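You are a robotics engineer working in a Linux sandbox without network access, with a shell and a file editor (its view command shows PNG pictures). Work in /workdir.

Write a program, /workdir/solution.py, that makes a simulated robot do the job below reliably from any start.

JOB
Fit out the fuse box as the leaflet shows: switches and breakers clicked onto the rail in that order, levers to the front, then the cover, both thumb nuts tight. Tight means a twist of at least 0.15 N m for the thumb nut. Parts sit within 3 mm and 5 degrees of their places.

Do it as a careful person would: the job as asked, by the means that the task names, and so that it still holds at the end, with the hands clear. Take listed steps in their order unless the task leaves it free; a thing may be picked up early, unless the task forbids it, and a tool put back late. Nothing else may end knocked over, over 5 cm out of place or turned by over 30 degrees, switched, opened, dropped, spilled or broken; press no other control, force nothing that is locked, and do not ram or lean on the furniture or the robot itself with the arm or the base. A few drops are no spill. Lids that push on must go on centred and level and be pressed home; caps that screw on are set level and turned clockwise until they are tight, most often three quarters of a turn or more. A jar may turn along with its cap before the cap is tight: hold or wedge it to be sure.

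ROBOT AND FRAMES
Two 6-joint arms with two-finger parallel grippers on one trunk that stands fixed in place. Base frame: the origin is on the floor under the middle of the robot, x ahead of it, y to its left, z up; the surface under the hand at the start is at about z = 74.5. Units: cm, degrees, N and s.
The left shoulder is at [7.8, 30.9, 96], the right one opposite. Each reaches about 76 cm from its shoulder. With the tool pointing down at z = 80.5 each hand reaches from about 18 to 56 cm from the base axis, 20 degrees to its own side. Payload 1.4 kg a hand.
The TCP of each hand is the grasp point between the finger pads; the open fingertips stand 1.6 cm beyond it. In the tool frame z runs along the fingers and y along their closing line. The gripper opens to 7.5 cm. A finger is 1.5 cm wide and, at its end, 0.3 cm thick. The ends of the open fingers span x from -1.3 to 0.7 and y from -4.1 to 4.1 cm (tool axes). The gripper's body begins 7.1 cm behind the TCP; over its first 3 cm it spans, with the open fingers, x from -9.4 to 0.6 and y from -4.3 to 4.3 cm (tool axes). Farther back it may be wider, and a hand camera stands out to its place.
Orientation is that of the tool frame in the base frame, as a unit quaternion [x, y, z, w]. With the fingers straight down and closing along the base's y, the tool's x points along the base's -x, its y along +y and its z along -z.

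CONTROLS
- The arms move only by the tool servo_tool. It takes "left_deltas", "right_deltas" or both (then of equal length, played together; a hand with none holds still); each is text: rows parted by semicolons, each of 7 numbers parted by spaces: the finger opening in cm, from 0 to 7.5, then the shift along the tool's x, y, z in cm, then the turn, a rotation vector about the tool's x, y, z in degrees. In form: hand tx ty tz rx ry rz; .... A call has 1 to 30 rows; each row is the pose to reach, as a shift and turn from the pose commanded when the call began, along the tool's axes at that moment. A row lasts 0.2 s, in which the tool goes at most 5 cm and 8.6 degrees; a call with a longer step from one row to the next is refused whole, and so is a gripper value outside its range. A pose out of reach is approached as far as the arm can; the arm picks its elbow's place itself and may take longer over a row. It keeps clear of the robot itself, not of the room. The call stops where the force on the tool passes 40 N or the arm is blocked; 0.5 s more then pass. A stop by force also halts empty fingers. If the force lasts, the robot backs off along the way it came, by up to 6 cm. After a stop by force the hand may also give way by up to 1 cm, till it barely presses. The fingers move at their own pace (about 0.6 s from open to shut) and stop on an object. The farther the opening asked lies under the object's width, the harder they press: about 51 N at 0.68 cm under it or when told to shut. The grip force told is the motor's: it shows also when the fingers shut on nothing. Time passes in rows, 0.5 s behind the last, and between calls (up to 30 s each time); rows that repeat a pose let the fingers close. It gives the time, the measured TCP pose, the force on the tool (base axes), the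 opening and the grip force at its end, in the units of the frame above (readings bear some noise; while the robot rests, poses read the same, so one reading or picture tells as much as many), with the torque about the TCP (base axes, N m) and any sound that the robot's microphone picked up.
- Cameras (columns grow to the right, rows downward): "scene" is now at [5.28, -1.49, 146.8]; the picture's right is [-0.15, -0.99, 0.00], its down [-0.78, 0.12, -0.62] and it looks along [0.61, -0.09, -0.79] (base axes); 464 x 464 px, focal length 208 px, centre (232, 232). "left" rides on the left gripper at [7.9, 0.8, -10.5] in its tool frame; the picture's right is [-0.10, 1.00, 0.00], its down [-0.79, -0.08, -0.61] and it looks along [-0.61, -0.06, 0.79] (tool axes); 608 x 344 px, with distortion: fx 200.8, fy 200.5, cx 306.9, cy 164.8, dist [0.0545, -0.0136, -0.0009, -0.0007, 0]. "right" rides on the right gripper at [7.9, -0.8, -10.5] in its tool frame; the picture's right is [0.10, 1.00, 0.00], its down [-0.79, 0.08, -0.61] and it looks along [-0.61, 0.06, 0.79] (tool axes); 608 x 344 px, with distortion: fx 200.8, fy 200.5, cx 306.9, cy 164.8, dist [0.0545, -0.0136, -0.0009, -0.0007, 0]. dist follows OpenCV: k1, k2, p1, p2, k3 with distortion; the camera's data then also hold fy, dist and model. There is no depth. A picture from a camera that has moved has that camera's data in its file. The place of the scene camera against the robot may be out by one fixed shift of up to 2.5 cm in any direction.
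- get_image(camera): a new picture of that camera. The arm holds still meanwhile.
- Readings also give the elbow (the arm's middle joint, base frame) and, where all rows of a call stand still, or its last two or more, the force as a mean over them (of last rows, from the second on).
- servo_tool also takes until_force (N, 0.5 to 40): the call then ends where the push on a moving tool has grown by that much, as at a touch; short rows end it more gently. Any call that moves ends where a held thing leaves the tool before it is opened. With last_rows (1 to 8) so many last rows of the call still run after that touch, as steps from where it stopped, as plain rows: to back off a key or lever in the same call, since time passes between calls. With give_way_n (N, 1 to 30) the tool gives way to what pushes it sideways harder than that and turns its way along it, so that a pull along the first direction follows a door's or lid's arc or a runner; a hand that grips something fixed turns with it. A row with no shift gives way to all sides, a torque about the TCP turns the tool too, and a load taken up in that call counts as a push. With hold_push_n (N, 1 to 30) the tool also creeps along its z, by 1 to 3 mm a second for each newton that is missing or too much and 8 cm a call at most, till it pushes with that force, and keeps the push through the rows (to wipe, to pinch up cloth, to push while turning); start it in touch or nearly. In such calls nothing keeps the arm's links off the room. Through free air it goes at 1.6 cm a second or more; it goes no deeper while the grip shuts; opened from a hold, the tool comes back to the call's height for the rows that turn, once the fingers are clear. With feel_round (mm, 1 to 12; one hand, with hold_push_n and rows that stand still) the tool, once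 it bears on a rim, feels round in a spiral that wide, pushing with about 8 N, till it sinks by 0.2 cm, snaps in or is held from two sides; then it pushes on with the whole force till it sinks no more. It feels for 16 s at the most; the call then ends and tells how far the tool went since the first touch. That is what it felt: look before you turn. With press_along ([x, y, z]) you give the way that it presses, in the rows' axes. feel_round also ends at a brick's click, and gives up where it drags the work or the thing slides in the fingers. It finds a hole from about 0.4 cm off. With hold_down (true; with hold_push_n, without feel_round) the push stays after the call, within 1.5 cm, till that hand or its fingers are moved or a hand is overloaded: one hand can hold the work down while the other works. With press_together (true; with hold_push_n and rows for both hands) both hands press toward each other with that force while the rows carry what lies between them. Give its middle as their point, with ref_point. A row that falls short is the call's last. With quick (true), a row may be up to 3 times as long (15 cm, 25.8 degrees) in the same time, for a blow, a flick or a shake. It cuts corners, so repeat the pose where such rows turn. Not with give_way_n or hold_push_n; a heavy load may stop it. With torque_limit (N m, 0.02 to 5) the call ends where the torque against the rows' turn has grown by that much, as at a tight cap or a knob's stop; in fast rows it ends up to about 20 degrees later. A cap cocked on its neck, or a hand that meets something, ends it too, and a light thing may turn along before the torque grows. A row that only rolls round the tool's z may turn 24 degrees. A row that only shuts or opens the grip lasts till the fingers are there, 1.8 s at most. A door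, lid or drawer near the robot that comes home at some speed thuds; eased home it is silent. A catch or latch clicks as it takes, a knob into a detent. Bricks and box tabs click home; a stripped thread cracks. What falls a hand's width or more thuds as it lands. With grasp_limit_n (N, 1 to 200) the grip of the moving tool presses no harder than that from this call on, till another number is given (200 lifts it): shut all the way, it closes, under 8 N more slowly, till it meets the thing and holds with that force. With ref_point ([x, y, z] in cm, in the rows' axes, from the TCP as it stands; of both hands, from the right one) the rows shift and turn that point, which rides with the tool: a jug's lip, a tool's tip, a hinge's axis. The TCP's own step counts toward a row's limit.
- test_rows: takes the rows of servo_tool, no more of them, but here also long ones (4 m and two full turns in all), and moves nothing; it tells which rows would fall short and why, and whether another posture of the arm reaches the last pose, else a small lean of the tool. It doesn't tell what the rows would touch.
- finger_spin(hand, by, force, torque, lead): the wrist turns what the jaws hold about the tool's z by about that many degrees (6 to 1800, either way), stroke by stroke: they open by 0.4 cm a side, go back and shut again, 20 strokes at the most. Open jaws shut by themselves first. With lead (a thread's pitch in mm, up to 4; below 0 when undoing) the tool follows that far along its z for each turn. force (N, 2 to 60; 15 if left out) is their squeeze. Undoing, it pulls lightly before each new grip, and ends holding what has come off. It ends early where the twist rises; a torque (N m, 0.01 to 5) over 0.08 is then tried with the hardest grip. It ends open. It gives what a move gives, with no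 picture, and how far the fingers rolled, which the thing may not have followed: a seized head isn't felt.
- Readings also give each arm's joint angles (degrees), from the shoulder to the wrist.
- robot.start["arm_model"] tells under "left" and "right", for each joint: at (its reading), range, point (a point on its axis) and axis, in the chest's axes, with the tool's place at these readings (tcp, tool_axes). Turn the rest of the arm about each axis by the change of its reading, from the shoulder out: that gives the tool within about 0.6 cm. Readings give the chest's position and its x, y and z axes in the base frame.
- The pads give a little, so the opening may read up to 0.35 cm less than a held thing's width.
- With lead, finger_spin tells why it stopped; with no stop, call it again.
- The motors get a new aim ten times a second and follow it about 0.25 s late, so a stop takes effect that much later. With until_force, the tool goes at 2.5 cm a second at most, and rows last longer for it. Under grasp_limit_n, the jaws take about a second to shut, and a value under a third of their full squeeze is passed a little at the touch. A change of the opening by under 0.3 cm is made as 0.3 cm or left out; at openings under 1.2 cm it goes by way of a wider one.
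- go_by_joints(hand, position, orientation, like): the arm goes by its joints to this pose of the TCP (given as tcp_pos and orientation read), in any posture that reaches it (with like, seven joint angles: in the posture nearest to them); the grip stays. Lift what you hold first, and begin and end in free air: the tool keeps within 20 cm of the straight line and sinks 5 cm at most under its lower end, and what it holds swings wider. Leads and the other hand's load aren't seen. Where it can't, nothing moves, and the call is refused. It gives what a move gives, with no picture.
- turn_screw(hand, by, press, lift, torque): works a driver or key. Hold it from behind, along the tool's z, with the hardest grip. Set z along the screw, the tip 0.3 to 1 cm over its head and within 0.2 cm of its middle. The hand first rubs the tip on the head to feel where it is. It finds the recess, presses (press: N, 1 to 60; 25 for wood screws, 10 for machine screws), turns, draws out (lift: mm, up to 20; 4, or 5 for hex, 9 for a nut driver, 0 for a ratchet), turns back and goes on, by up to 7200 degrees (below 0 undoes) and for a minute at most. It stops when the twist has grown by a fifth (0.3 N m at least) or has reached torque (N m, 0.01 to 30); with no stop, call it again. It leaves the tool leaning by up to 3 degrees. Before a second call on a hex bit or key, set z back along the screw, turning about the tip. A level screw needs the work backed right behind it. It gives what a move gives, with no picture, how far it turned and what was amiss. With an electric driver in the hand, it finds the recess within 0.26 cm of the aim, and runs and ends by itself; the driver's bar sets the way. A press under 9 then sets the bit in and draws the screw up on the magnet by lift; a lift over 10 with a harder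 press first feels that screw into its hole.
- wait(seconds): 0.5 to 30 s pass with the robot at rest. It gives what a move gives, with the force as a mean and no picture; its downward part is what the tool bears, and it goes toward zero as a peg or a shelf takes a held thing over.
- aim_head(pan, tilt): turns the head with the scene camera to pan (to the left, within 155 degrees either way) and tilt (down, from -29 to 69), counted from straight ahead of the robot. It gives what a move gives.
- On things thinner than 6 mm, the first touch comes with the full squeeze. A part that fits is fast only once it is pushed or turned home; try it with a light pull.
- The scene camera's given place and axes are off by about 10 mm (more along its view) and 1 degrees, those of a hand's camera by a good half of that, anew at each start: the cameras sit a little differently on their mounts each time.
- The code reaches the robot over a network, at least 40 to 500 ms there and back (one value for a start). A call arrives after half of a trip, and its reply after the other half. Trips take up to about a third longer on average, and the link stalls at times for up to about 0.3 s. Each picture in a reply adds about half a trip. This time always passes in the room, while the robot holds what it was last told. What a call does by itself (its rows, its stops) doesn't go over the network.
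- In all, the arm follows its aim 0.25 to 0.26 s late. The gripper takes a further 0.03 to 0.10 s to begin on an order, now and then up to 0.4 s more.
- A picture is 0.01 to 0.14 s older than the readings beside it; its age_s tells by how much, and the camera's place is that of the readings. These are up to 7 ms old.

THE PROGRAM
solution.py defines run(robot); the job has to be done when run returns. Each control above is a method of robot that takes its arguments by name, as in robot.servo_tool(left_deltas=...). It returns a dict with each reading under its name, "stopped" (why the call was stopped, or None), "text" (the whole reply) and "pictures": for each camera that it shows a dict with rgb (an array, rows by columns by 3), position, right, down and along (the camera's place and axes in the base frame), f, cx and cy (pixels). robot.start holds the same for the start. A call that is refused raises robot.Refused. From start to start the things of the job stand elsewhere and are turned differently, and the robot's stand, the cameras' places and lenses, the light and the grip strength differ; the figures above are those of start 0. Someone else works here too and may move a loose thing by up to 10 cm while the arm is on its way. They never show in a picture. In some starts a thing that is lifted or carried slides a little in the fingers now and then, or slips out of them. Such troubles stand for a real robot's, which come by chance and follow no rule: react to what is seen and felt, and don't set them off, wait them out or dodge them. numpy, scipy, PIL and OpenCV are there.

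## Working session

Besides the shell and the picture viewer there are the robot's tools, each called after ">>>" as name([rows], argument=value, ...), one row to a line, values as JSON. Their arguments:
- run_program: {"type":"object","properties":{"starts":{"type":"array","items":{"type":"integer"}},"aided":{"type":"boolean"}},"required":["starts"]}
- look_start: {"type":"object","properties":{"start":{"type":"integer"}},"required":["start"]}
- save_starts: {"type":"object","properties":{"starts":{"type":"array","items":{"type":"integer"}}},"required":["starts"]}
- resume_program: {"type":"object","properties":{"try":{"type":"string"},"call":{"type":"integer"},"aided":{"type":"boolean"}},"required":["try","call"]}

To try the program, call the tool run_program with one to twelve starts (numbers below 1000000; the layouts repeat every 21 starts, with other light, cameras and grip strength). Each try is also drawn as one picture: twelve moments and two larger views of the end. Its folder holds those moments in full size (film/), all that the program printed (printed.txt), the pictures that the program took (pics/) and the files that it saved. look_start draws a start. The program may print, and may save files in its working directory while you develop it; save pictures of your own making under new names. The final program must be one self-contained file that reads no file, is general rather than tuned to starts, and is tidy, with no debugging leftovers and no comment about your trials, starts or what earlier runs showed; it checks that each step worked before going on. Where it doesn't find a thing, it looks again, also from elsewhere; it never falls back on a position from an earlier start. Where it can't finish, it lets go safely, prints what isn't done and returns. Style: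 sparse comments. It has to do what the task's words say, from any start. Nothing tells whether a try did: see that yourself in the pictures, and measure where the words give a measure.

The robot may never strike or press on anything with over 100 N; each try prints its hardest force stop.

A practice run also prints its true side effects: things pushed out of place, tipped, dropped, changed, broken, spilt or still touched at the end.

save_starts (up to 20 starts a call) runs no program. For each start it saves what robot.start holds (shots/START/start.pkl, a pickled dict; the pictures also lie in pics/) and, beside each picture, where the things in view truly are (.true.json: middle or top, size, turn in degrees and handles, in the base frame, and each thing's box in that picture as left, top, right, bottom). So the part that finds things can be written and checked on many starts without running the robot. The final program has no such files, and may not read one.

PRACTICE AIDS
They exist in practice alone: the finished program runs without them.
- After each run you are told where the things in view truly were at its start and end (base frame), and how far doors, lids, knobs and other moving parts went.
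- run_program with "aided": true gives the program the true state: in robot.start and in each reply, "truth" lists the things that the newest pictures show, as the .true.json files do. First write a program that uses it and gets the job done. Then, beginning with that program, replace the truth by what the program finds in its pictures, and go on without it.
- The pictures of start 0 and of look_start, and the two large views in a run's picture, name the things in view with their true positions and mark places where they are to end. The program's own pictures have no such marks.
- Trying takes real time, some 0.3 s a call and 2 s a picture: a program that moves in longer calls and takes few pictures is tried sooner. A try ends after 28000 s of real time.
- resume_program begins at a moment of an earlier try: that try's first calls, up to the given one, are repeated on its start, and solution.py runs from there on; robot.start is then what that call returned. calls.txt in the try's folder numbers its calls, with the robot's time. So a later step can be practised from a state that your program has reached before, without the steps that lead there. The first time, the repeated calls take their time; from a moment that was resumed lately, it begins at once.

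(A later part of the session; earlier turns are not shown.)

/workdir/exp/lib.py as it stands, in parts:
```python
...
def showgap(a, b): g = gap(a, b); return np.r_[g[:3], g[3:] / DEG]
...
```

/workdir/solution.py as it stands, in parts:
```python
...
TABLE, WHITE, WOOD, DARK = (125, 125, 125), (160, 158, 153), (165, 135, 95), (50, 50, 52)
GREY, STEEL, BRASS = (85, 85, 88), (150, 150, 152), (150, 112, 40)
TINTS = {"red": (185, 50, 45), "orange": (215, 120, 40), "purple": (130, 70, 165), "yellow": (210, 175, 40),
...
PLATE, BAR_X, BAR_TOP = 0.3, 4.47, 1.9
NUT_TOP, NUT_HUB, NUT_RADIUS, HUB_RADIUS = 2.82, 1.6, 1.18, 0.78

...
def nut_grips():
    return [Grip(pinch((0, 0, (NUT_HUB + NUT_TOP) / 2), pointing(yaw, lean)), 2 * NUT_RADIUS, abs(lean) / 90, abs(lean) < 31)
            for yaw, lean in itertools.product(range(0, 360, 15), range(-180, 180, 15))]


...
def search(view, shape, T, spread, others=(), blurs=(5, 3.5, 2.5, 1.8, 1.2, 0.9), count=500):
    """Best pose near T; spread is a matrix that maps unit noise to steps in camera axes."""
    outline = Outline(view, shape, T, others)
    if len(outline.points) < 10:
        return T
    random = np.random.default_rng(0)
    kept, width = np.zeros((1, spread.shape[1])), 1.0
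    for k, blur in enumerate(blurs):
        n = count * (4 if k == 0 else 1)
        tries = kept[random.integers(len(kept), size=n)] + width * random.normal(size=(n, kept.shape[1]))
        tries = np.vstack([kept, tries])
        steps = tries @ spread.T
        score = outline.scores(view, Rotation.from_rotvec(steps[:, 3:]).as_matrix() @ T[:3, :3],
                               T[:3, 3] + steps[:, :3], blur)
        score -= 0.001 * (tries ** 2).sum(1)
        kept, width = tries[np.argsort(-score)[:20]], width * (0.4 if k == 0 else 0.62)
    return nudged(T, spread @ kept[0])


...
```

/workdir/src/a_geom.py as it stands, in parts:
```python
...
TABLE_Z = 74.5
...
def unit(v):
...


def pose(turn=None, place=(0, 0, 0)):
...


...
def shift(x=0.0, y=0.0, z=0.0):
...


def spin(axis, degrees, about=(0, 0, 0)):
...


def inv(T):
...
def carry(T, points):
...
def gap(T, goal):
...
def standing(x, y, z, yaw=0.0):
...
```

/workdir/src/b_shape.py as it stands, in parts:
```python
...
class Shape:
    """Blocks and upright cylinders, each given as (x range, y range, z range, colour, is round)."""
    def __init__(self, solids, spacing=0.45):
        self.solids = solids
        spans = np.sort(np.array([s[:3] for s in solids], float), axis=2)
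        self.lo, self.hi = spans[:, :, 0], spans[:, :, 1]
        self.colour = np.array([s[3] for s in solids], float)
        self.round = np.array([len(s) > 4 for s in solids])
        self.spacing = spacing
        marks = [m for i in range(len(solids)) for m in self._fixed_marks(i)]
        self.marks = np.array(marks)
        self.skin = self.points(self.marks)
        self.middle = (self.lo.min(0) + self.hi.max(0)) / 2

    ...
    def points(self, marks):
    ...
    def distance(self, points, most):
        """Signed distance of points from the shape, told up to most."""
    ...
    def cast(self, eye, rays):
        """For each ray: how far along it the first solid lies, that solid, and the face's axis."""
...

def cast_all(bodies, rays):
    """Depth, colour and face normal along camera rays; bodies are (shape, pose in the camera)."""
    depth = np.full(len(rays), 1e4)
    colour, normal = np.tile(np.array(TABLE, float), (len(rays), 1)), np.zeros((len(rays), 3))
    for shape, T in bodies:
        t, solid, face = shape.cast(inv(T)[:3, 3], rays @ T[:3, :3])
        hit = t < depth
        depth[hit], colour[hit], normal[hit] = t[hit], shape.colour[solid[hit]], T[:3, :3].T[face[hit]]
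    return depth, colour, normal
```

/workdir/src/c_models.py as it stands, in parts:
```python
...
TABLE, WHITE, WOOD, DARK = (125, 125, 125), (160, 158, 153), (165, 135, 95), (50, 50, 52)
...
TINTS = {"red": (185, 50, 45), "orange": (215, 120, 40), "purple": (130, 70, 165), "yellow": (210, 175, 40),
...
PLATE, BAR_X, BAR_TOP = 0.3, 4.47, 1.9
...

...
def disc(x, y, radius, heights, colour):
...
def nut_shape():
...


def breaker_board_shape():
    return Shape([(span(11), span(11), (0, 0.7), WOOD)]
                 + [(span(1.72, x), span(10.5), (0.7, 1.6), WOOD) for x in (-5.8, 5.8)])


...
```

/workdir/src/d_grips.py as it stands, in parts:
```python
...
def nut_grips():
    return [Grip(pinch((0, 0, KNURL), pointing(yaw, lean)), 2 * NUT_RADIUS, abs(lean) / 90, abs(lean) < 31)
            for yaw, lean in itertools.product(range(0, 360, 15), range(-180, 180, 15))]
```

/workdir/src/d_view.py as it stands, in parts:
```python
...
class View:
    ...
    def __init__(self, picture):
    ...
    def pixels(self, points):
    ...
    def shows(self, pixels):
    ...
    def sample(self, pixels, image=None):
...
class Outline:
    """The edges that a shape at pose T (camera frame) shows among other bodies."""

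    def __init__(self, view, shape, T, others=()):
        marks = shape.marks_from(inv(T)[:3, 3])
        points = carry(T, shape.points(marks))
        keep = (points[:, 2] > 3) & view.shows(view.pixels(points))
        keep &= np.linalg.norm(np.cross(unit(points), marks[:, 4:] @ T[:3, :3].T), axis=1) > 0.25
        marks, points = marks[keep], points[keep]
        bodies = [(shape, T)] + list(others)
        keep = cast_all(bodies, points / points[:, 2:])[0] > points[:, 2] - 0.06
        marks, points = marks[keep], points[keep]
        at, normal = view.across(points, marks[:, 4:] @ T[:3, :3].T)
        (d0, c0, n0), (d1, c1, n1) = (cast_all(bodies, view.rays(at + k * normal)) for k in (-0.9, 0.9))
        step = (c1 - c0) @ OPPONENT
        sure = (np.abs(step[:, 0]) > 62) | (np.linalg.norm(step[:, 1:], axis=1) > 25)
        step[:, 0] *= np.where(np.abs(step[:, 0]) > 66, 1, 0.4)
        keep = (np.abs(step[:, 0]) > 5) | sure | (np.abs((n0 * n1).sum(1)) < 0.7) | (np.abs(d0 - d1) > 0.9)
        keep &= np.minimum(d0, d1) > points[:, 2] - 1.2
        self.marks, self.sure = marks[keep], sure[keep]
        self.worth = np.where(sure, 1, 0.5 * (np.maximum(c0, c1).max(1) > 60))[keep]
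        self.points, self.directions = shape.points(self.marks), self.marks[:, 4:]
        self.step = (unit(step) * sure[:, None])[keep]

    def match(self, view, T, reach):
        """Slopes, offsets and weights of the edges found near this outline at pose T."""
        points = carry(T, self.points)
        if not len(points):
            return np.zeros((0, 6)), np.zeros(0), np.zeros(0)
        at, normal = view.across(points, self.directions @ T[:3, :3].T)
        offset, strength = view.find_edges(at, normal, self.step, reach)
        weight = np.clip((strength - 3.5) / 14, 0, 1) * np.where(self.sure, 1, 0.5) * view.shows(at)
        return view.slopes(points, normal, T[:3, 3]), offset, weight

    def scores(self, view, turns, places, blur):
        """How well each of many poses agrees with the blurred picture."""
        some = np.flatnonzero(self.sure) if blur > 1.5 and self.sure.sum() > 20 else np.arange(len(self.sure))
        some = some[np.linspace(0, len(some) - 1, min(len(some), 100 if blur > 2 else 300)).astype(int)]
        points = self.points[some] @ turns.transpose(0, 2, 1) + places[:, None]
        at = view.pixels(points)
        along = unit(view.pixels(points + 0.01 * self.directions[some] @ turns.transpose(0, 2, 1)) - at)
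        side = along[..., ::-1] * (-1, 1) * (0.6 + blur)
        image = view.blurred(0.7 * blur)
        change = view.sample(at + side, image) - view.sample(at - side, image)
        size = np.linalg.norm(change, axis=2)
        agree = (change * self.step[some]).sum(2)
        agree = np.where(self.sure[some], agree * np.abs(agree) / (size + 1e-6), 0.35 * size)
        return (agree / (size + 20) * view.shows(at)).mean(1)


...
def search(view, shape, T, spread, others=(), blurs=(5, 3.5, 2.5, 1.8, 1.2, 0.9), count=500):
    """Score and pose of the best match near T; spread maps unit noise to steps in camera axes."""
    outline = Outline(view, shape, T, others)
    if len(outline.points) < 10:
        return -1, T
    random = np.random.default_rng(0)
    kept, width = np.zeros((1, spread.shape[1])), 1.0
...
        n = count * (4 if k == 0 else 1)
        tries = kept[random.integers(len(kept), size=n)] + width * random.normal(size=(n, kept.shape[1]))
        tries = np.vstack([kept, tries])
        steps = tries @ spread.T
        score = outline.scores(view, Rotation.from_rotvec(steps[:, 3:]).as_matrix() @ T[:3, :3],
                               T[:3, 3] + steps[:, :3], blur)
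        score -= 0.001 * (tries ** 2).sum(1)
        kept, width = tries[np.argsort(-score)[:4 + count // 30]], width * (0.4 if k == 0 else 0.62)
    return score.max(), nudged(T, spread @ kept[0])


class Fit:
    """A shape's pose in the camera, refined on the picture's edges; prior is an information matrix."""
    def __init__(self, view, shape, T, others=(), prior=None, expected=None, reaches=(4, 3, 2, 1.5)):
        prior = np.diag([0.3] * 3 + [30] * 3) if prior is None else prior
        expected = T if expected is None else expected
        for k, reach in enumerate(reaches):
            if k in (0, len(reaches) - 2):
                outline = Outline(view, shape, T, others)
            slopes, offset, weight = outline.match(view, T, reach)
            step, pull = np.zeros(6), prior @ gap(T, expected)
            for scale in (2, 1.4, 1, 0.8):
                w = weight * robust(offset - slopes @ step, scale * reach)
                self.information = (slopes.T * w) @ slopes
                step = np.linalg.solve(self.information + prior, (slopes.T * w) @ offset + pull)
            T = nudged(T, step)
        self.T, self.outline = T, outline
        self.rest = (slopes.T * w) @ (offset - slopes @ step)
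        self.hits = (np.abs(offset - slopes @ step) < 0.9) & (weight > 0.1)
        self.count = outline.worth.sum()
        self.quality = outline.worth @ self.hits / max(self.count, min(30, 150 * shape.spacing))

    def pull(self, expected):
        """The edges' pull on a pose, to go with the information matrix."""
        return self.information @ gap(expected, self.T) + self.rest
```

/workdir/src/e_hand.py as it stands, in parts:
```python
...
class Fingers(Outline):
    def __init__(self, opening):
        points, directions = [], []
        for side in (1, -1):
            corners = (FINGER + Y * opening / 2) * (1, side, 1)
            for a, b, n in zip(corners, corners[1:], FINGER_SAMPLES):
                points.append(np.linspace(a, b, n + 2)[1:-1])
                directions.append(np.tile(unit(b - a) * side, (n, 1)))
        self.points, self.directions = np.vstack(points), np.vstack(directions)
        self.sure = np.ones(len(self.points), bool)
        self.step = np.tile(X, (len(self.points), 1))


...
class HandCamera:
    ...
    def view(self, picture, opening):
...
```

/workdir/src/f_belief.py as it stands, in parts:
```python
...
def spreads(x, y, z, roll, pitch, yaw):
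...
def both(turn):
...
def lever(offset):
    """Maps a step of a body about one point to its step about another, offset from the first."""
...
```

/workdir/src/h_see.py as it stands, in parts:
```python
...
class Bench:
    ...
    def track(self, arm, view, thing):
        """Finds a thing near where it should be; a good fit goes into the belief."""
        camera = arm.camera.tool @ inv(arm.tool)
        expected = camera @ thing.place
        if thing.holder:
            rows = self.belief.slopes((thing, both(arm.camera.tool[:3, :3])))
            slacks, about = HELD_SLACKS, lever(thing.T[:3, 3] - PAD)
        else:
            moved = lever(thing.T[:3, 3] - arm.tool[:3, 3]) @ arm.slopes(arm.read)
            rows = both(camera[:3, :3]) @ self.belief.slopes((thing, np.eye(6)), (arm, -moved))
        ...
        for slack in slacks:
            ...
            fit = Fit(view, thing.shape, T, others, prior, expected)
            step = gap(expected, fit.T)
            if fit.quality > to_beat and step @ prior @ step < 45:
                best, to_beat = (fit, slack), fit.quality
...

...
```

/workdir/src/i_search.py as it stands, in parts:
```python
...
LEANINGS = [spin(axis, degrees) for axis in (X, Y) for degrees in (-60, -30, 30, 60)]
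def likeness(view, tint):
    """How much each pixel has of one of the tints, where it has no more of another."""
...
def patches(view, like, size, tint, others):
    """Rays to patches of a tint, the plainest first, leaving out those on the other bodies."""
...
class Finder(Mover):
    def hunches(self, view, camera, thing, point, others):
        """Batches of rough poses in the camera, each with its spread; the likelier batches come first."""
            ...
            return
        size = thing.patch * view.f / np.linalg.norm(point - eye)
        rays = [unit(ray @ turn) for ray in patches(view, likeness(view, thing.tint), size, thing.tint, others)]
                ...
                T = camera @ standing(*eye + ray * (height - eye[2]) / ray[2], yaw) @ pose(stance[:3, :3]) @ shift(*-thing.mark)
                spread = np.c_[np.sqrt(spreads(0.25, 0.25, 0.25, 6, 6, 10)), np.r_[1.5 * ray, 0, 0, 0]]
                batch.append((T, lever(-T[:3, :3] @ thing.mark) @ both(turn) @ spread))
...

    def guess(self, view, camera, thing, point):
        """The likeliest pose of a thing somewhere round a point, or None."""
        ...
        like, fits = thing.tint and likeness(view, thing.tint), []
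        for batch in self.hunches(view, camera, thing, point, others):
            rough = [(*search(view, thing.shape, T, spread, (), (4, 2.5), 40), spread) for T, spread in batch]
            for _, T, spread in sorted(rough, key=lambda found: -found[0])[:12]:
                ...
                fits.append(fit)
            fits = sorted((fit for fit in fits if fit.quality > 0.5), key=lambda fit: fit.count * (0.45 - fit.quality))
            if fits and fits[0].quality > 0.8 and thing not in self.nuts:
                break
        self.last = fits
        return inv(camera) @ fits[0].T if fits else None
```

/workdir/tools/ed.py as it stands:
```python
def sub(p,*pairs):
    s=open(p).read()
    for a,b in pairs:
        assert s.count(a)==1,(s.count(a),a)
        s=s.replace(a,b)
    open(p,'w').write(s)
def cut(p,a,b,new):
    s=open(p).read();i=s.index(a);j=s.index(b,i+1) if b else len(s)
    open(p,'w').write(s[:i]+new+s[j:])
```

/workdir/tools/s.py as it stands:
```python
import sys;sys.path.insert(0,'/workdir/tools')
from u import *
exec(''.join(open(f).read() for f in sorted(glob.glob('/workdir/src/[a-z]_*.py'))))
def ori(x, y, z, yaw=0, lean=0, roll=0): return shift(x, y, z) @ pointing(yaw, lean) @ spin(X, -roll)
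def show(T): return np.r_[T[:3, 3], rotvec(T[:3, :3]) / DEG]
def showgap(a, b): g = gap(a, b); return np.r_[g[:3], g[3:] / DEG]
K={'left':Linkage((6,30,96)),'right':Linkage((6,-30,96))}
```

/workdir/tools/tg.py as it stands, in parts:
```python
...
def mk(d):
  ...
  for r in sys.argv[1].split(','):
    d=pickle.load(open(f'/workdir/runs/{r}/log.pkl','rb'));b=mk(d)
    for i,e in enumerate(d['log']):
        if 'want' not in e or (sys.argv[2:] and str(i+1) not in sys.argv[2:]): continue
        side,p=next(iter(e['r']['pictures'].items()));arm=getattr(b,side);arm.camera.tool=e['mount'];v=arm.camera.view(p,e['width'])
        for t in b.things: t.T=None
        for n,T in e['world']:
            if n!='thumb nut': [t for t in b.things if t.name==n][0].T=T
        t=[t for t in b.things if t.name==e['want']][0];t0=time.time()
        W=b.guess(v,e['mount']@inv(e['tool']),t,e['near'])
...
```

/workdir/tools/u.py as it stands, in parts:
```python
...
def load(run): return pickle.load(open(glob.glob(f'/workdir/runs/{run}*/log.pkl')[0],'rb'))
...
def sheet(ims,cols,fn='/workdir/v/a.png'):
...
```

View /workdir/v/a.png

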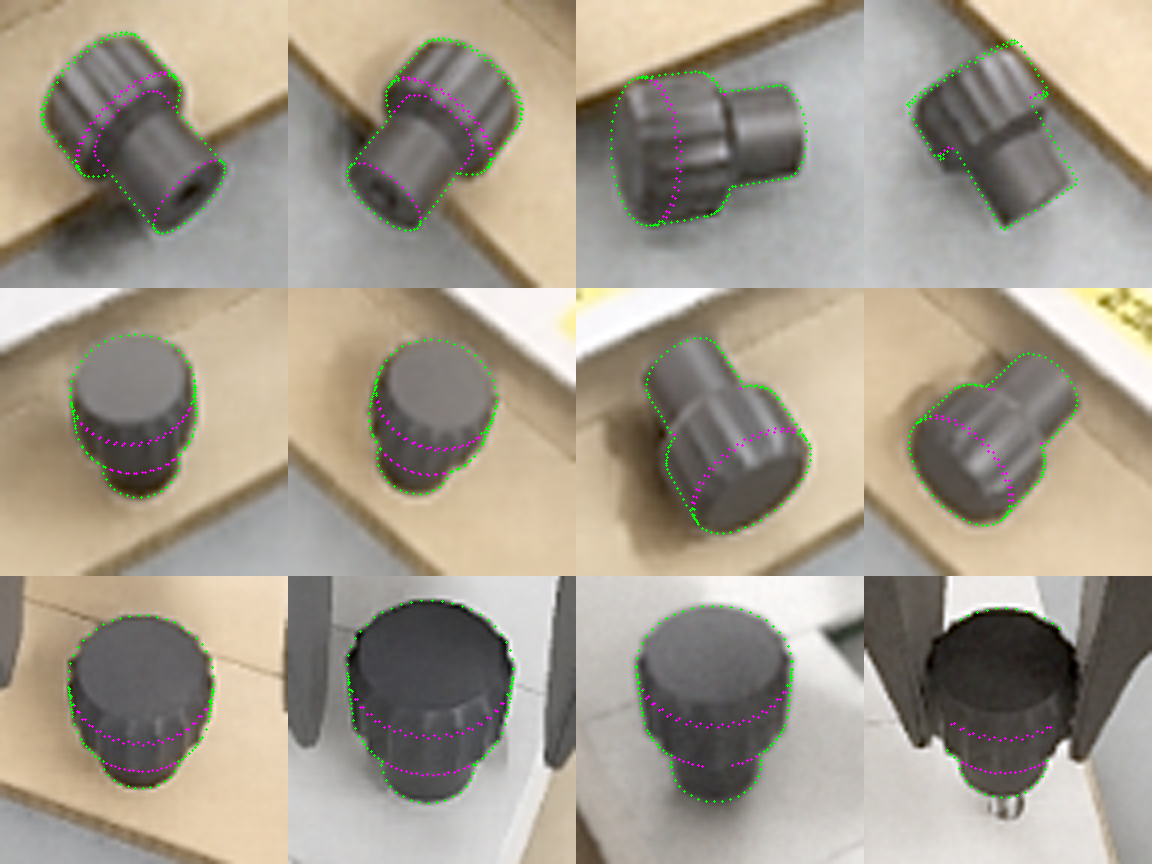

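```bash
cd /workdir && cat > /tmp/p.py <<'E'
import sys;sys.path.insert(0,'tools')
from ed import *
sub('src/c_models.py',("NUT_TOP, NUT_HUB, NUT_RADIUS, HUB_RADIUS = 2.82, 1.6, 1.18, 0.78","KNURL, NUT_RADIUS = 2.2, 1.18"),
("GREY, STEEL, BRASS = (85, 85, 88), (150, 150, 152), (150, 112, 40)","GREY, STEEL, BRASS, BLACK = (85, 85, 88), (150, 150, 152), (150, 112, 40), (35, 35, 35)"))
cut('src/c_models.py','    return Shape([disc(0, 0, NUT_RADIUS','\n\ndef breaker_board','''    return Shape([disc(0, 0, NUT_RADIUS, (1.6, 2.68), BLACK), disc(0, 0, 1, (1.38, 2.88), BLACK),
                  disc(0, 0, 0.78, (0, 1.38), BLACK)], spacing=0.12)
''')
sub('src/d_grips.py',("(0, 0, (NUT_HUB + NUT_TOP) / 2)","(0, 0, KNURL)"))
sub('src/d_view.py',('''    for k, blur in enumerate(blurs):
        n = count''','''    coarsest = max(2, round(view.f * np.ptp(shape.skin, axis=0).max() / T[2, 3] / 15))
    for k, blur in enumerate(np.minimum(blurs, coarsest)):
        n = count'''))
E
python3 /tmp/p.py; export OMP_NUM_THREADS=1 OPENBLAS_NUM_THREADS=1; python3 tools/tg.py 011_start1 22 24 26 28 > /tmp/1.txt & python3 tools/tg.py 011_start2 26 28 30 32 > /tmp/2.txt; wait; cat /tmp/1.txt /tmp/2.txt
```

```text
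t1 22 thumb nut 0.70/98 0.75/72 err [-0.6  1.8  2.3] tilt 75/75 yaw 72/269 5s
t1 24 thumb nut 0.69/74 0.57/112 err [-1.  -0.6  1.9] tilt 169/90 yaw 15/-81 5s
t1 26 thumb nut 0.73/101 0.65/110 err [-0.5  0.   1. ] tilt 92/75 yaw 64/269 6s
t1 28 thumb nut 0.56/98 0.55/91 err [-2.3 -1.2  5. ] tilt 167/75 yaw -1/269 6s
t2 26 thumb nut 0.70/97 0.70/96 err [-2.3  2.1  2.9] tilt 66/90 yaw 98/90 6s
t2 28 thumb nut 0.56/96 err [-2.4  0.5  4.1] tilt 75/90 yaw 91/90 5s
t2 30 thumb nut 0.72/102 0.67/81 err [-1.5  0.9  3.3] tilt 85/90 yaw 0/90 6s
t2 32 thumb nut 0.83/58 0.63/95 err [ -4.2 -10.5   0.4] tilt 70/90 yaw 174/90 6s
```

```bash
cd /workdir && sed -i 's/spreads(0.25, 0.25, 0.25, 6, 6, 10)/spreads(*[0.3 * thing.patch] * 3, 6, 6, 10)/' src/i_search.py && cat > /tmp/b.py <<'E'
__name__='x'
exec(open('tools/tg.py').read())
ims=[]
for r in ('011_start1','011_start2'):
    d=pickle.load(open(f'runs/{r}/log.pkl','rb'));b=mk(d)
    for i,e in enumerate(d['log']):
        if e.get('want')=='thumb nut':
            side,p=next(iter(e['r']['pictures'].items()));arm=getattr(b,side);arm.camera.tool=e['mount'];v=arm.camera.view(p,e['width']);C=e['mount']@inv(e['tool'])
            c=min([x for x in e['r']['truth'] if x['name']=='thumb nut'],key=lambda x:np.linalg.norm(e['near']-x['centre']))
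            oth=[([t for t in b.things if t.name==n][0].shape,C@T) for n,T in e['world'] if n!='thumb nut']
            pc=carry(C,c['centre']);like=likeness(v,'black');size=2.4*v.f/np.linalg.norm(pc)
            rays=list(patches(v,like,size,'black',oth));dd=[np.linalg.norm(r*pc[2]-pc) for r in rays]
            sh=nut_shape();sc=[]
            for yaw in range(0,360,30):
                T=C@standing(*c['centre'],yaw)@spin(Y,c['tilt'])@shift(z=-1.45)
                sc.append(search(v,sh,T,lever(-T[:3,2]*1.45)@np.sqrt(spreads(.2,.2,.1,6,6,10)),(),(2,2),40))
            s,T=max(sc,key=lambda a:a[0]);f=Fit(v,sh,T,oth);g=Fit(v,sh,T,oth,reaches=(2,2,1.5,1.5))
            print(np.argmin(dd),'%.2f'%min(dd),v.sample(v.pixels(pc[None]),like),'%.2f'%s,'%.2f/%d'%(f.quality,f.count),showgap(T,f.T),'%.2f/%d'%(g.quality,g.count),showgap(T,g.T))
E
python3 /tmp/b.py
```

```text
1 0.79 [[0.62]] 0.54 0.67/105 [-0.3  -0.79  1.24  7.25 15.41  1.85] 0.58/106 [-0.08 -0.53  1.38  7.1   6.95  8.62]
0 0.60 [[0.49]] 0.58 0.56/112 [ 0.02  0.01  0.61 -3.41 -0.24 -5.19] 0.57/113 [ 0.02 -0.02  0.67 -3.26  0.02 -4.79]
0 0.69 [[0.47]] 0.55 0.72/105 [ 0.3   0.03  0.19 -0.14 15.94 -1.69] 0.73/111 [ 0.32  0.01  0.23  1.15 17.56 -1.27]
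0 0.34 [[0.66]] 0.58 0.58/102 [ 0.08 -0.01  0.36  0.7  -0.13 -3.14] 0.56/106 [ 0.07  0.    0.36  1.1  -0.06 -2.64]
1 0.20 [[0.5]] 0.48 0.80/81 [ 0.08  0.61  0.16 -8.01  0.75 -1.34] 0.70/82 [ -0.01   0.67   0.36 -13.23   0.5   -3.85]
1 0.13 [[0.43]] 0.45 0.84/82 [-0.08  0.51 -0.02 -7.41  2.11  2.47] 0.83/63 [ -0.12   0.61  -0.08 -10.14   1.99   0.41]
0 0.59 [[0.52]] 0.48 0.57/114 [-0.09  0.9  -2.64  4.94 -5.4  -1.77] 0.58/118 [-0.09  0.85 -1.95 12.76 -2.57 -3.61]
1 0.48 [[0.41]] 0.48 0.85/106 [ 0.07 -0.1  -0.17  2.36  1.71  1.  ] 0.84/106 [ 0.07 -0.11 -0.17  2.38  1.74  1.06]
```

```bash
cd /workdir && python3 - <<'E'
s=open('/tmp/b.py').read()
s=s.replace("ims=[]",'''ims=[]
def draw(v,T,sh,oth,half=24,sc=4):
    u=v.pixels(carry(T,sh.middle)).astype(int);o=Outline(v,sh,T,oth);S,off,w=o.match(v,T,1.5)
    im=cv2.resize((255*np.clip(v.image[u[1]-half:u[1]+half,u[0]-half:u[0]+half]/200,0,1)).astype(np.uint8),None,fx=sc,fy=sc,interpolation=cv2.INTER_CUBIC)
    for (x,y),s,h in zip((v.pixels(carry(T,o.points))-u+half+.5)*sc-.5,o.sure,(abs(off)<.9)&(w>.1)): im[int(y)%192:int(y)%192+2,int(x)%192:int(x)%192+2]=((0,255,0) if h else (255,0,0)) if s else (255,0,255)
    return np.ascontiguousarray(im[::-1,::-1])
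''')+'''            ims+=[draw(v,T,sh,oth),draw(v,f.T,sh,oth)]
sheet(ims,8)
'''
open('/tmp/b.py','w').write(s)
E
python3 /tmp/b.py >/dev/null
```

```text
(no output)
```

View /workdir/v/a.png

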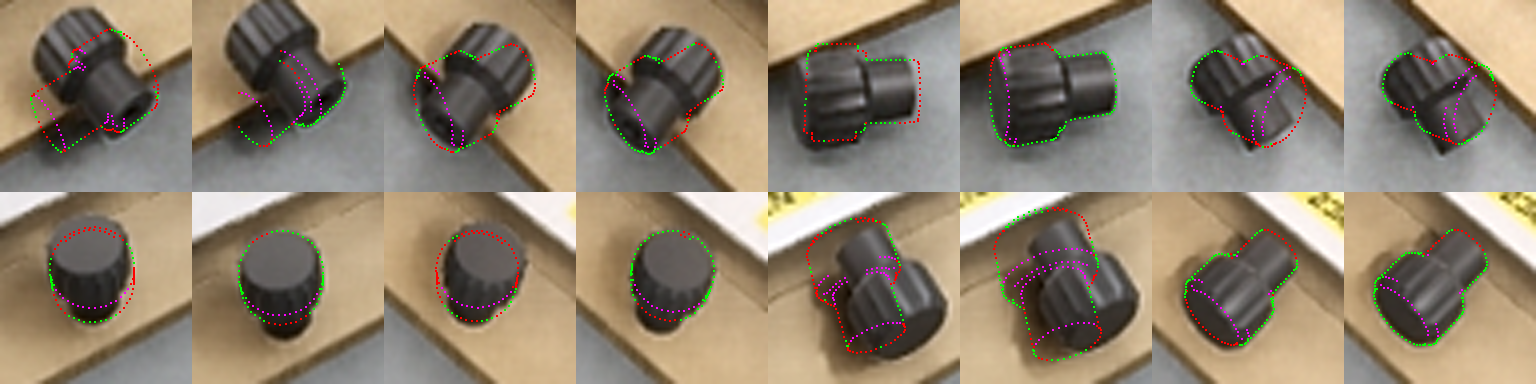

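```bash
cd /workdir && cat > /tmp/p.py <<'E'
import sys;sys.path.insert(0,'tools')
from ed import *
sub('src/d_view.py',('''    coarsest = max(2, round(view.f * np.ptp(shape.skin, axis=0).max() / T[2, 3] / 15))
    for k, blur in enumerate(np.minimum(blurs, coarsest)):
''','''    for k, blur in enumerate(np.maximum(np.multiply(blurs, shape.coarseness), 0.9)):
'''),("(agree / (size + 20) * view.shows(at))","(agree / (size + self.contrast) * view.shows(at))"),
('''    def __init__(self, view, shape, T, others=()):
''','''    def __init__(self, view, shape, T, others=()):
        self.contrast = 20 / shape.coarseness ** 2
'''),("np.where(self.sure, 1, 0.5) * view","self.worth * view"),
("np.where(sure, 1, 0.5 * (np.maximum(c0, c1).max(1) > 60))","np.where(sure, 1, np.where(np.maximum(c0, c1).max(1) > 60, 0.5, 0.1))"))
sub('src/b_shape.py',("self.spacing = spacing","self.spacing, self.coarseness = spacing, np.sqrt(spacing / 0.45)"))
sub('src/e_hand.py',("self.sure = np.ones(len(self.points), bool)","self.sure = self.worth = np.ones(len(self.points), bool)"),("self.step = np.tile(X, (len(self.points), 1))","self.step, self.contrast = np.tile(X, (len(self.points), 1)), 20"))
sub('src/i_search.py',("(4, 2.5), 40)","(4, 2.5, 2.1), 35)"))
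E
python3 /tmp/p.py; export OMP_NUM_THREADS=1 OPENBLAS_NUM_THREADS=1; python3 tools/tg.py 011_start1 22 24 26 28 > /tmp/1.txt & python3 tools/tg.py 011_start2 26 28 30 32 > /tmp/2.txt; wait; cat /tmp/1.txt /tmp/2.txt
```

```text
t1 22 thumb nut 0.90/123 0.84/103 err [-0.1 -0.1  0.1] tilt 94/90 yaw 2/-81 5s
t1 24 thumb nut 0.88/127 err [-0.1 -0.2  0.1] tilt 95/90 yaw 3/-81 5s
t1 26 thumb nut 0.70/110 0.64/85 err [-0.2 -0.1  0.3] tilt 74/75 yaw 80/269 6s
t1 28 thumb nut 0.68/79 0.62/95 err [-1.9 -1.5  3.8] tilt 29/75 yaw 3/269 5s
t2 26 thumb nut 0.84/84 0.66/114 err [ 0.1 -0.1 -0.3] tilt 1/0 yaw 172/0 6s
t2 28 thumb nut 0.87/80 0.55/84 err [ 0.1  0.  -0.2] tilt 4/0 yaw -31/0 5s
t2 30 thumb nut 0.64/113 0.62/104 err [-1.4  0.8  3.1] tilt 95/90 yaw 172/90 5s
t2 32 thumb nut 0.82/76 0.64/106 err [-0.5 -0.1  0.2] tilt 37/90 yaw 11/90 5s
```

```bash
cd /workdir && cat > /tmp/p.py <<'E'
import sys;sys.path.insert(0,'tools')
from ed import *
cut('src/i_search.py','        size = thing.patch','    def guess','''        size, marks = thing.patch * view.f / np.linalg.norm(point - eye), []
        for ray in patches(view, likeness(view, thing.tint), size, thing.tint, others):
            depth, ray = cast_all(others, ray[None])[0][0], ray @ turn
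            if ray[2] < -0.2 and np.linalg.norm(eye + ray * (point - eye)[2] / ray[2] - point) < 20:
                floor = max(eye[2] + depth * ray[2], TABLE_Z)
                marks += [(unit(ray), floor)] + [(unit(ray), TABLE_Z + 1)] * int(floor > TABLE_Z + 3)
        for stances in (thing.stances[:1], thing.stances[1:], [shift(z=2) @ T for T in LEANINGS]):
            batch = []
            for (ray, floor), stance, yaw in itertools.product(marks[:7], stances, range(0, 360, 30)):
                height = floor + carry(stance, thing.mark)[2]
                T = camera @ standing(*eye + ray * (height - eye[2]) / ray[2], yaw) @ pose(stance[:3, :3]) @ shift(*-thing.mark)
                spread = np.c_[np.sqrt(spreads(*[0.2 * thing.patch + 0.1] * 3, 6, 6, 10)), np.r_[3 * thing.shape.spacing * ray, 0, 0, 0]]
                batch.append((T, lever(-T[:3, :3] @ thing.mark) @ both(turn) @ spread))
            yield batch

''')
sub('src/i_search.py',("key=lambda fit: fit.count * (0.45 - fit.quality))","key=lambda fit: -fit.merit)"))
sub('src/d_view.py',('''min(30, 150 * shape.spacing))
''','''min(30, 150 * shape.spacing))
        sharpness = outline.scores(view, T[None, :3, :3], T[None, :3, 3], 0.9)[0] if self.count else 0
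        self.merit = sharpness * self.quality * self.count ** 0.3
'''))
sub('tools/tg.py',("'%.2f/%d'%(f.quality,f.count)","'%.2f/%d/m%.2f'%(f.quality,f.count,f.merit)"))
E
python3 /tmp/p.py; export OMP_NUM_THREADS=1 OPENBLAS_NUM_THREADS=1; python3 tools/tg.py 011_start1 > /tmp/1.txt & python3 tools/tg.py 011_start2 > /tmp/2.txt; wait; cat /tmp/1.txt /tmp/2.txt | sed -E 's/ +/ /g'
```

```text
t1 22 thumb nut 0.95/114/m1.26 0.90/123/m1.13 err [-0.1 -0.1 -0. ] tilt 47/90 yaw -71/-81 6s
t1 24 thumb nut 0.88/124/m1.02 0.56/61/m0.64 err [-0.1 -0.1 0.1] tilt 93/90 yaw 10/-81 6s
t1 26 thumb nut 0.72/103/m0.79 0.68/77/m0.61 err [-0.5 0. 1. ] tilt 92/75 yaw 72/269 6s
t1 28 thumb nut 0.55/100/m0.55 0.57/103/m0.51 err [-0.8 -0.6 1.6] tilt 89/75 yaw -63/269 5s
t1 44 black 0.58/52/m0.56 0.60/28/m0.52 err [ 3. -17.8 2.2] tilt 8/90 yaw 132/65 5s
t1 46 black 0.53/58/m0.40 err [ 1. -15.7 4. ] tilt 95/90 yaw -177/65 5s
t1 60 purple 0.91/95/m0.94 0.57/93/m0.48 err [-0. -0.2 0.1] tilt 0/0 yaw -6/-6 0s
t1 62 purple 0.88/94/m0.88 0.58/102/m0.48 err [ 0. -0.1 0. ] tilt 0/0 yaw -6/-6 0s
t1 78 green NONE 2s
t1 80 green 0.85/56/m0.70 0.53/45/m0.31 err [-0. -0.3 0. ] tilt 67/67 yaw 13/-1 2s
t1 94 yellow 0.85/91/m1.01 0.55/97/m0.47 err [-0.1 0.2 0.1] tilt 8/7 yaw -2/-2 1s
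t1 96 yellow 0.92/100/m1.18 0.53/75/m0.49 err [-0.1 0.2 0.1] tilt 7/7 yaw -2/-2 1s
t1 110 red 0.90/134/m1.19 0.63/135/m0.67 err [-0. -0. -0.1] tilt 0/0 yaw -1/-1 1s
t1 112 red 0.88/139/m1.13 0.68/138/m0.71 err [ 0. 0. -0.1] tilt 0/0 yaw -1/-1 1s
t1 126 blue 0.82/47/m0.64 err [-0. 0. 0.] tilt 94/93 yaw 15/269 1s
t1 128 blue 0.99/43/m0.80 err [ 0. -0.1 0. ] tilt 92/93 yaw 15/269 1s
t1 144 orange 0.75/136/m1.14 err [-0.1 0.2 0. ] tilt 6/7 yaw -3/-3 6s
t1 146 orange 0.80/139/m1.27 0.51/112/m0.57 err [-0.1 0.3 -0.2] tilt 7/7 yaw -3/-3 6s
t1 164 cover 0.94/317/m2.33 err [ 0. -0.1 -0. ] tilt 14/14 yaw -4/-4 1s
t1 166 cover 0.93/301/m2.26 err [ 0. -0.1 0.1] tilt 14/14 yaw -3/-4 1s
t2 26 thumb nut 0.71/66/m0.83 0.65/112/m0.78 err [-1.5 0.8 1.3] tilt 38/90 yaw 43/90 6s
t2 28 thumb nut 0.82/82/m0.76 0.95/21/m0.75 err [ 0. 0. -0.1] tilt 9/0 yaw -0/0 6s
t2 30 thumb nut 0.71/28/m0.70 0.67/65/m0.48 err [ 7.7 -4.2 1.7] tilt 61/90 yaw 171/90 6s
t2 32 thumb nut NONE 5s
t2 48 black 0.53/42/m0.49 0.61/32/m0.45 err [ 0.2 -8.6 0.1] tilt 45/7 yaw -118/5 5s
t2 50 black 0.63/73/m0.75 err [0. 0.3 0.6] tilt 3/7 yaw 7/5 5s
t2 64 purple 0.87/138/m0.99 0.55/84/m0.59 err [-0. 0.1 -0. ] tilt 8/7 yaw -8/-7 1s
t2 66 purple 0.84/122/m0.97 0.51/88/m0.45 err [-0. 0.1 -0.1] tilt 8/7 yaw -8/-7 0s
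t2 81 green 0.83/39/m0.63 err [-0.1 -0. 0.1] tilt 86/84 yaw -52/266 1s
t2 83 green NONE 0s
t2 97 yellow 0.94/52/m0.82 err [-0.1 0.1 0.2] tilt 83/83 yaw -31/-31 2s
t2 99 yellow NONE 4s
t2 114 red 0.85/141/m1.12 err [-0. 0.1 0. ] tilt 0/0 yaw -4/-4 1s
t2 116 red 0.79/147/m1.17 0.51/111/m0.53 err [-0. 0. 0.] tilt 1/0 yaw -4/-4 4s
t2 131 blue 0.81/124/m0.83 0.67/85/m0.69 err [ 0.1 -0. -0.3] tilt 1/0 yaw -4/-4 0s
t2 133 blue 0.85/106/m0.97 0.53/72/m0.50 err [ 0.1 0.1 -0.3] tilt 0/0 yaw -4/-4 0s
t2 147 orange 0.64/172/m0.85 err [ 0.1 0. -0.2] tilt 7/7 yaw -7/-7 6s
t2 149 orange 0.66/165/m0.89 0.52/172/m0.49 err [ 0. 0.1 -0.1] tilt 7/7 yaw -7/-7 6s
t2 166 cover NONE 0s
t2 168 cover NONE 0s
```

```bash
cd /workdir && cat > /tmp/p.py <<'E'
import sys;sys.path.insert(0,'tools')
from ed import *
sub('src/i_search.py',("spreads(*[0.2 * thing.patch + 0.1] * 3, 6, 6, 10)","spreads(*[0.15 * thing.patch + 0.15] * 2, 0.1, 7, 7, 10)"))
cut('src/i_search.py','            rough = [','        self.last','''            count = int(35 / thing.shape.coarseness ** 2)
            rough = [(*search(view, thing.shape, T, spread, (), (4, 2.5, 2.1), count), T, spread) for T, spread in batch]
            for _, T, hunch, spread in sorted(rough, key=lambda found: -found[0])[:16]:
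                _, T = search(view, thing.shape, T, 0.6 * spread, others, (3.5, 2.5, 1.8, 1.2, 0.9), 150)
                prior = np.linalg.inv(spread @ spread.T)
                fit = Fit(view, thing.shape, T, others, prior, hunch)
                fit.merit *= np.exp(-fit.surprise / 120)
                middle = carry(fit.T, [thing.shape.middle])
                if thing.tint and (view.sample(view.pixels(carry(fit.T, [thing.mark])), like) < 0.05
                                   or any(shape.distance(carry(inv(at), middle), 1) < 0.3 for shape, at in others)):
                    continue
                fits.append(fit)
            fits = sorted((fit for fit in fits if fit.quality > 0.5), key=lambda fit: -fit.merit)
            if fits and fits[0].quality > 0.8 and thing not in self.nuts:
                break
''')
sub('src/d_view.py',("        self.T, self.outline = T, outline\n","        self.T, self.outline, self.surprise = T, outline, gap(expected, T) @ prior @ gap(expected, T)\n"),
("outline.match(view, T, reach)","outline.match(view, T, reach := max(1.5, reach * shape.coarseness))"))
sub('src/h_see.py',('''            step = gap(expected, fit.T)
            if fit.quality > to_beat and step @ prior @ step < 45:''','''            if fit.quality > to_beat and fit.surprise < 45:'''))
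E
python3 /tmp/p.py; export OMP_NUM_THREADS=1 OPENBLAS_NUM_THREADS=1; python3 tools/tg.py 011_start1 22 24 26 28 > /tmp/1.txt & python3 tools/tg.py 011_start2 26 28 30 32 > /tmp/2.txt; wait; cat /tmp/1.txt /tmp/2.txt | sed -E 's/ +/ /g'
```

```text
t1 22 thumb nut 0.89/113/m1.06 0.88/124/m1.01 err [-0.2 -0. 0.4] tilt 50/90 yaw 116/-81 18s
t1 24 thumb nut 0.90/125/m1.00 0.62/114/m0.63 err [-0.1 -0.1 0. ] tilt 92/90 yaw 8/-81 15s
t1 26 thumb nut 0.69/110/m0.65 0.63/106/m0.63 err [-0.6 0.2 1.2] tilt 63/75 yaw 77/269 17s
t1 28 thumb nut 0.58/106/m0.64 0.54/120/m0.57 err [ 3.2 -4.1 -0.1] tilt 94/90 yaw -100/-81 15s
t2 26 thumb nut 0.85/81/m0.74 0.76/108/m0.69 err [-0. -0.1 -0.2] tilt 1/0 yaw -30/0 18s
t2 28 thumb nut 0.86/82/m0.79 0.55/105/m0.55 err [-0. -0. -0.1] tilt 2/0 yaw -90/0 16s
t2 30 thumb nut 0.93/77/m0.80 0.53/86/m0.49 err [ 0. -0.1 -0.2] tilt 1/0 yaw 90/0 17s
t2 32 thumb nut 0.78/48/m0.48 err [ 0. 0. -0.2] tilt 3/0 yaw 89/0 16s
```

```bash
cd /workdir && python3 - <<'E'
s=open('/tmp/b.py').read()
s=s.replace("(),(2,2),40))","(),(4,2.5,1.8,1.2),200))").replace("ims+=[draw(v,T,sh,oth),draw(v,f.T,sh,oth)]","ims+=[draw(v,f.T,sh,oth,24,6)]").replace("%192","%288").replace("sheet(ims,8)","sheet(ims,4)")
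open('/tmp/b.py','w').write(s)
E
python3 /tmp/b.py | cut -c1-90
```

```text
1 0.79 [[0.62]] 0.29 0.89/122 [ 0.05  0.15 -0.2   5.72 -4.5  -1.91] 0.89/122 [ 0.05  0.15 
0 0.60 [[0.49]] 0.26 0.88/122 [-0.07  0.16 -0.27  5.6   4.52  1.  ] 0.88/122 [-0.07  0.16 
0 0.69 [[0.47]] 0.24 0.71/110 [ 0.15 -0.03  0.26  1.   17.96 -1.4 ] 0.71/113 [ 0.15 -0.03 
0 0.34 [[0.66]] 0.22 0.58/116 [ 0.08 -0.07  0.55  1.31 -3.29 -0.74] 0.58/116 [ 0.08 -0.08 
1 0.20 [[0.5]] 0.24 0.86/83 [-0.04 -0.08  0.24  2.86 -1.26 -1.87] 0.86/83 [-0.04 -0.08  0.
1 0.13 [[0.43]] 0.23 0.80/82 [-0.11  0.22  0.2  -3.4  -1.4  -0.5 ] 0.79/83 [-0.11  0.22  0
0 0.59 [[0.52]] 0.20 0.50/125 [-0.17  0.55 -1.25 -5.67 15.73  8.85] 0.51/122 [-0.14  0.47 
1 0.48 [[0.41]] 0.24 0.83/109 [-0.02  0.1  -0.21  0.64  1.3  -0.48] 0.83/109 [-0.02  0.1  
```

View /workdir/v/a.png

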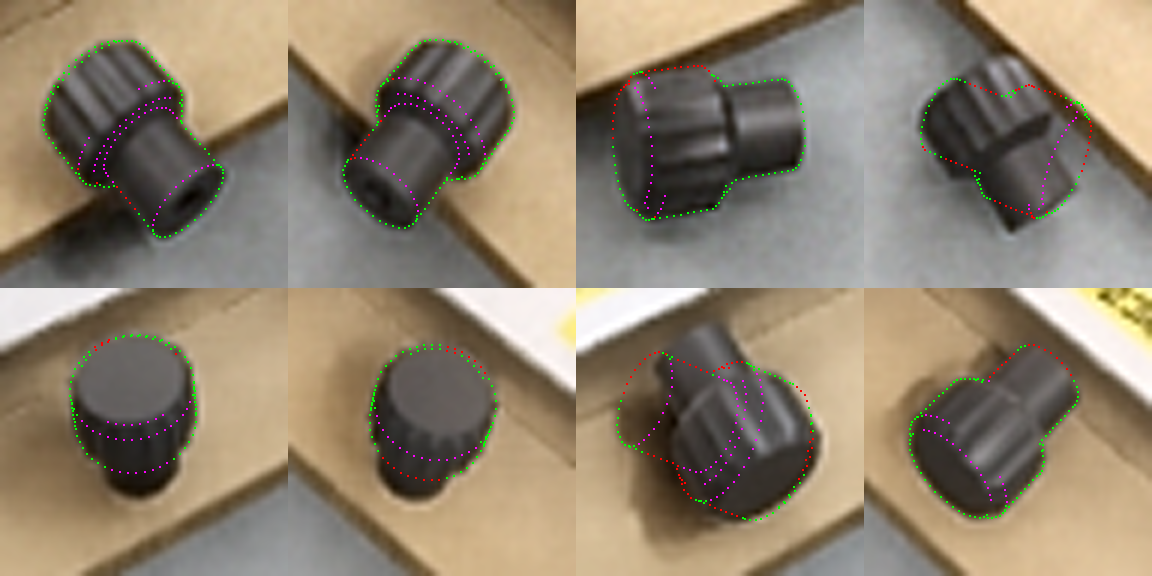

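```bash
cd /workdir && cat > /tmp/p.py <<'E'
import sys;sys.path.insert(0,'tools')
from ed import *
cut('src/b_shape.py','def cast_all',None,'''def cast_all(bodies, rays, favour=0.0):
    """Depth, colour and face normal along camera rays; bodies are (shape, pose in the camera).

    The first body still shows where it has sunk by favour into another.
    """
    depth = np.full(len(rays), 1e4)
    colour, normal = np.tile(np.array(TABLE, float), (len(rays), 1)), np.zeros((len(rays), 3))
    for k, (shape, T) in enumerate(bodies):
        t, solid, face = shape.cast(inv(T)[:3, 3], rays @ T[:3, :3])
        t += favour * (k > 0)
        hit = t < depth
        depth[hit], colour[hit], normal[hit] = t[hit], shape.colour[solid[hit]], T[:3, :3].T[face[hit]]
    return depth, colour, normal
''')
sub('src/d_view.py',("cast_all(bodies, points / points[:, 2:])","cast_all(bodies, points / points[:, 2:], favour)"),("cast_all(bodies, view.rays(at + k * normal))","cast_all(bodies, view.rays(at + k * normal), favour)"),
("        bodies = [(shape, T)] + list(others)\n","        bodies, favour = [(shape, T)] + list(others), 2 * (1 - shape.coarseness)\n"),
("self.merit = sharpness * self.quality * self.count ** 0.3","self.merit = self.quality ** 2 * (max(sharpness, 0) * self.count) ** 0.3"))
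cut('src/i_search.py','            count = int(35','                prior = ','''            rough = [(*search(view, thing.shape, T, spread, (), (4, 2.5, 2.1), 45), T, spread) for T, spread in batch]
            for _, T, hunch, spread in sorted(rough, key=lambda found: -found[0])[:10 + len(rough) // 8]:
                _, T = search(view, thing.shape, T, 0.4 * spread, others, (2.5, 1.8, 1.2, 0.9), 60)
''')
sub('src/i_search.py',('''            if fits and fits[0].quality > 0.8 and thing not in self.nuts:
''','''            if fits and fits[0].quality > enough:
'''),("        for batch in self.hunches(view, camera, thing, point, others):","        for batch, enough in zip(self.hunches(view, camera, thing, point, others), (1 if thing in self.nuts else 0.74, 0.7, 0)):"),
("[:10 + len(rough) // 8]","[:min(len(rough) // 2 + 4, 40)]"))
sub('tools/tg.py',("            if n!='thumb nut': [t for t in b.things if t.name==n][0].T=T\n","            [t for t in b.things if t.name==n][-1].T=T\n"))
E
python3 /tmp/p.py; export OMP_NUM_THREADS=1 OPENBLAS_NUM_THREADS=1; python3 tools/tg.py 011_start1 > /tmp/1.txt & python3 tools/tg.py 011_start2 > /tmp/2.txt; wait; cat /tmp/1.txt /tmp/2.txt | sed -E 's/ +/ /g' | grep -vE 'red|purple'
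```

```text
t1 22 thumb nut 0.89/124/m2.20 0.74/90/m1.38 err [-0.1 -0.1 -0. ] tilt 92/90 yaw 8/-81 4s
t1 24 thumb nut 0.90/123/m2.25 0.62/112/m1.03 err [-0.1 -0.1 0. ] tilt 92/90 yaw 8/-81 4s
t1 26 thumb nut 0.67/98/m1.14 0.62/64/m0.88 err [-0.7 0.1 1.3] tilt 53/75 yaw 3/269 10s
t1 28 thumb nut 0.72/97/m1.33 0.68/99/m1.18 err [-0.5 -0.4 1.1] tilt 62/75 yaw 86/269 9s
t1 44 black 0.62/43/m0.74 0.58/33/m0.65 err [ 0.7 -27.6 4.4] tilt 61/90 yaw -177/65 8s
t1 46 black 0.51/46/m0.51 err [ 7.7 -25.9 1.1] tilt 80/90 yaw 116/65 9s
t1 78 green 0.88/64/m1.65 err [-0. -0.1 0.1] tilt 65/67 yaw 13/-1 3s
t1 80 green 0.80/55/m1.16 err [ 0.2 -0.3 -0.3] tilt 70/67 yaw 15/-1 1s
t1 94 yellow 0.85/96/m1.94 0.62/108/m0.94 err [-0.1 0.2 0.1] tilt 8/7 yaw -2/-2 1s
t1 96 yellow 0.93/100/m2.36 err [-0. 0.2 0. ] tilt 7/7 yaw -2/-2 1s
t1 126 blue NONE 3s
t1 128 blue 0.93/49/m1.82 err [ 0. -0. 0.] tilt 92/93 yaw 15/269 2s
t1 144 orange 0.75/137/m1.28 0.54/126/m0.73 err [-0.1 0.2 0. ] tilt 6/7 yaw -3/-3 2s
t1 146 orange 0.83/162/m1.92 err [-0.2 0.2 -0.2] tilt 6/7 yaw -3/-3 2s
t1 164 cover 0.94/317/m3.11 err [ 0. -0.1 -0. ] tilt 14/14 yaw -4/-4 1s
t1 166 cover 0.93/300/m2.76 err [ 0. -0.1 0. ] tilt 14/14 yaw -3/-4 1s
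t2 26 thumb nut 0.88/98/m2.02 0.74/103/m1.38 err [ 0. -0.1 -0.2] tilt 1/0 yaw 120/0 4s
t2 28 thumb nut 0.89/98/m2.11 0.76/104/m1.46 err [-0. 0. -0.1] tilt 1/0 yaw -60/0 4s
t2 30 thumb nut 0.58/125/m0.83 0.61/80/m0.74 err [-0.8 0.5 0.1] tilt 99/90 yaw -71/90 9s
t2 32 thumb nut 0.82/108/m1.86 0.80/59/m1.45 err [-0. -0.1 0.1] tilt 87/90 yaw -178/90 4s
t2 48 black 0.57/77/m0.67 0.52/96/m0.56 err [ 0.1 1.9 -1.1] tilt 4/7 yaw 176/5 8s
t2 50 black 0.62/73/m0.96 0.51/80/m0.59 err [0.1 0.3 0.6] tilt 3/7 yaw 7/5 8s
t2 81 green 0.84/41/m1.38 err [-0.1 -0. 0.2] tilt 87/84 yaw -51/266 1s
t2 83 green NONE 0s
t2 97 yellow 0.93/52/m1.88 err [-0.1 0.1 0.2] tilt 84/83 yaw -32/-31 4s
t2 99 yellow 0.88/52/m1.66 err [-0.1 0. 0.1] tilt 80/83 yaw -33/-31 4s
t2 131 blue 0.81/124/m1.82 0.51/80/m0.58 err [ 0.1 -0. -0.3] tilt 1/0 yaw -4/-4 0s
t2 133 blue 0.85/106/m2.00 err [ 0.1 0.1 -0.3] tilt 0/0 yaw -4/-4 1s
t2 147 orange 0.64/170/m1.16 0.53/111/m0.63 err [ 0. 0. -0.1] tilt 7/7 yaw -7/-7 9s
t2 149 orange 0.67/182/m1.24 err [ 0. 0.1 -0.1] tilt 7/7 yaw -7/-7 10s
t2 166 cover NONE 0s
t2 168 cover NONE 0s
```

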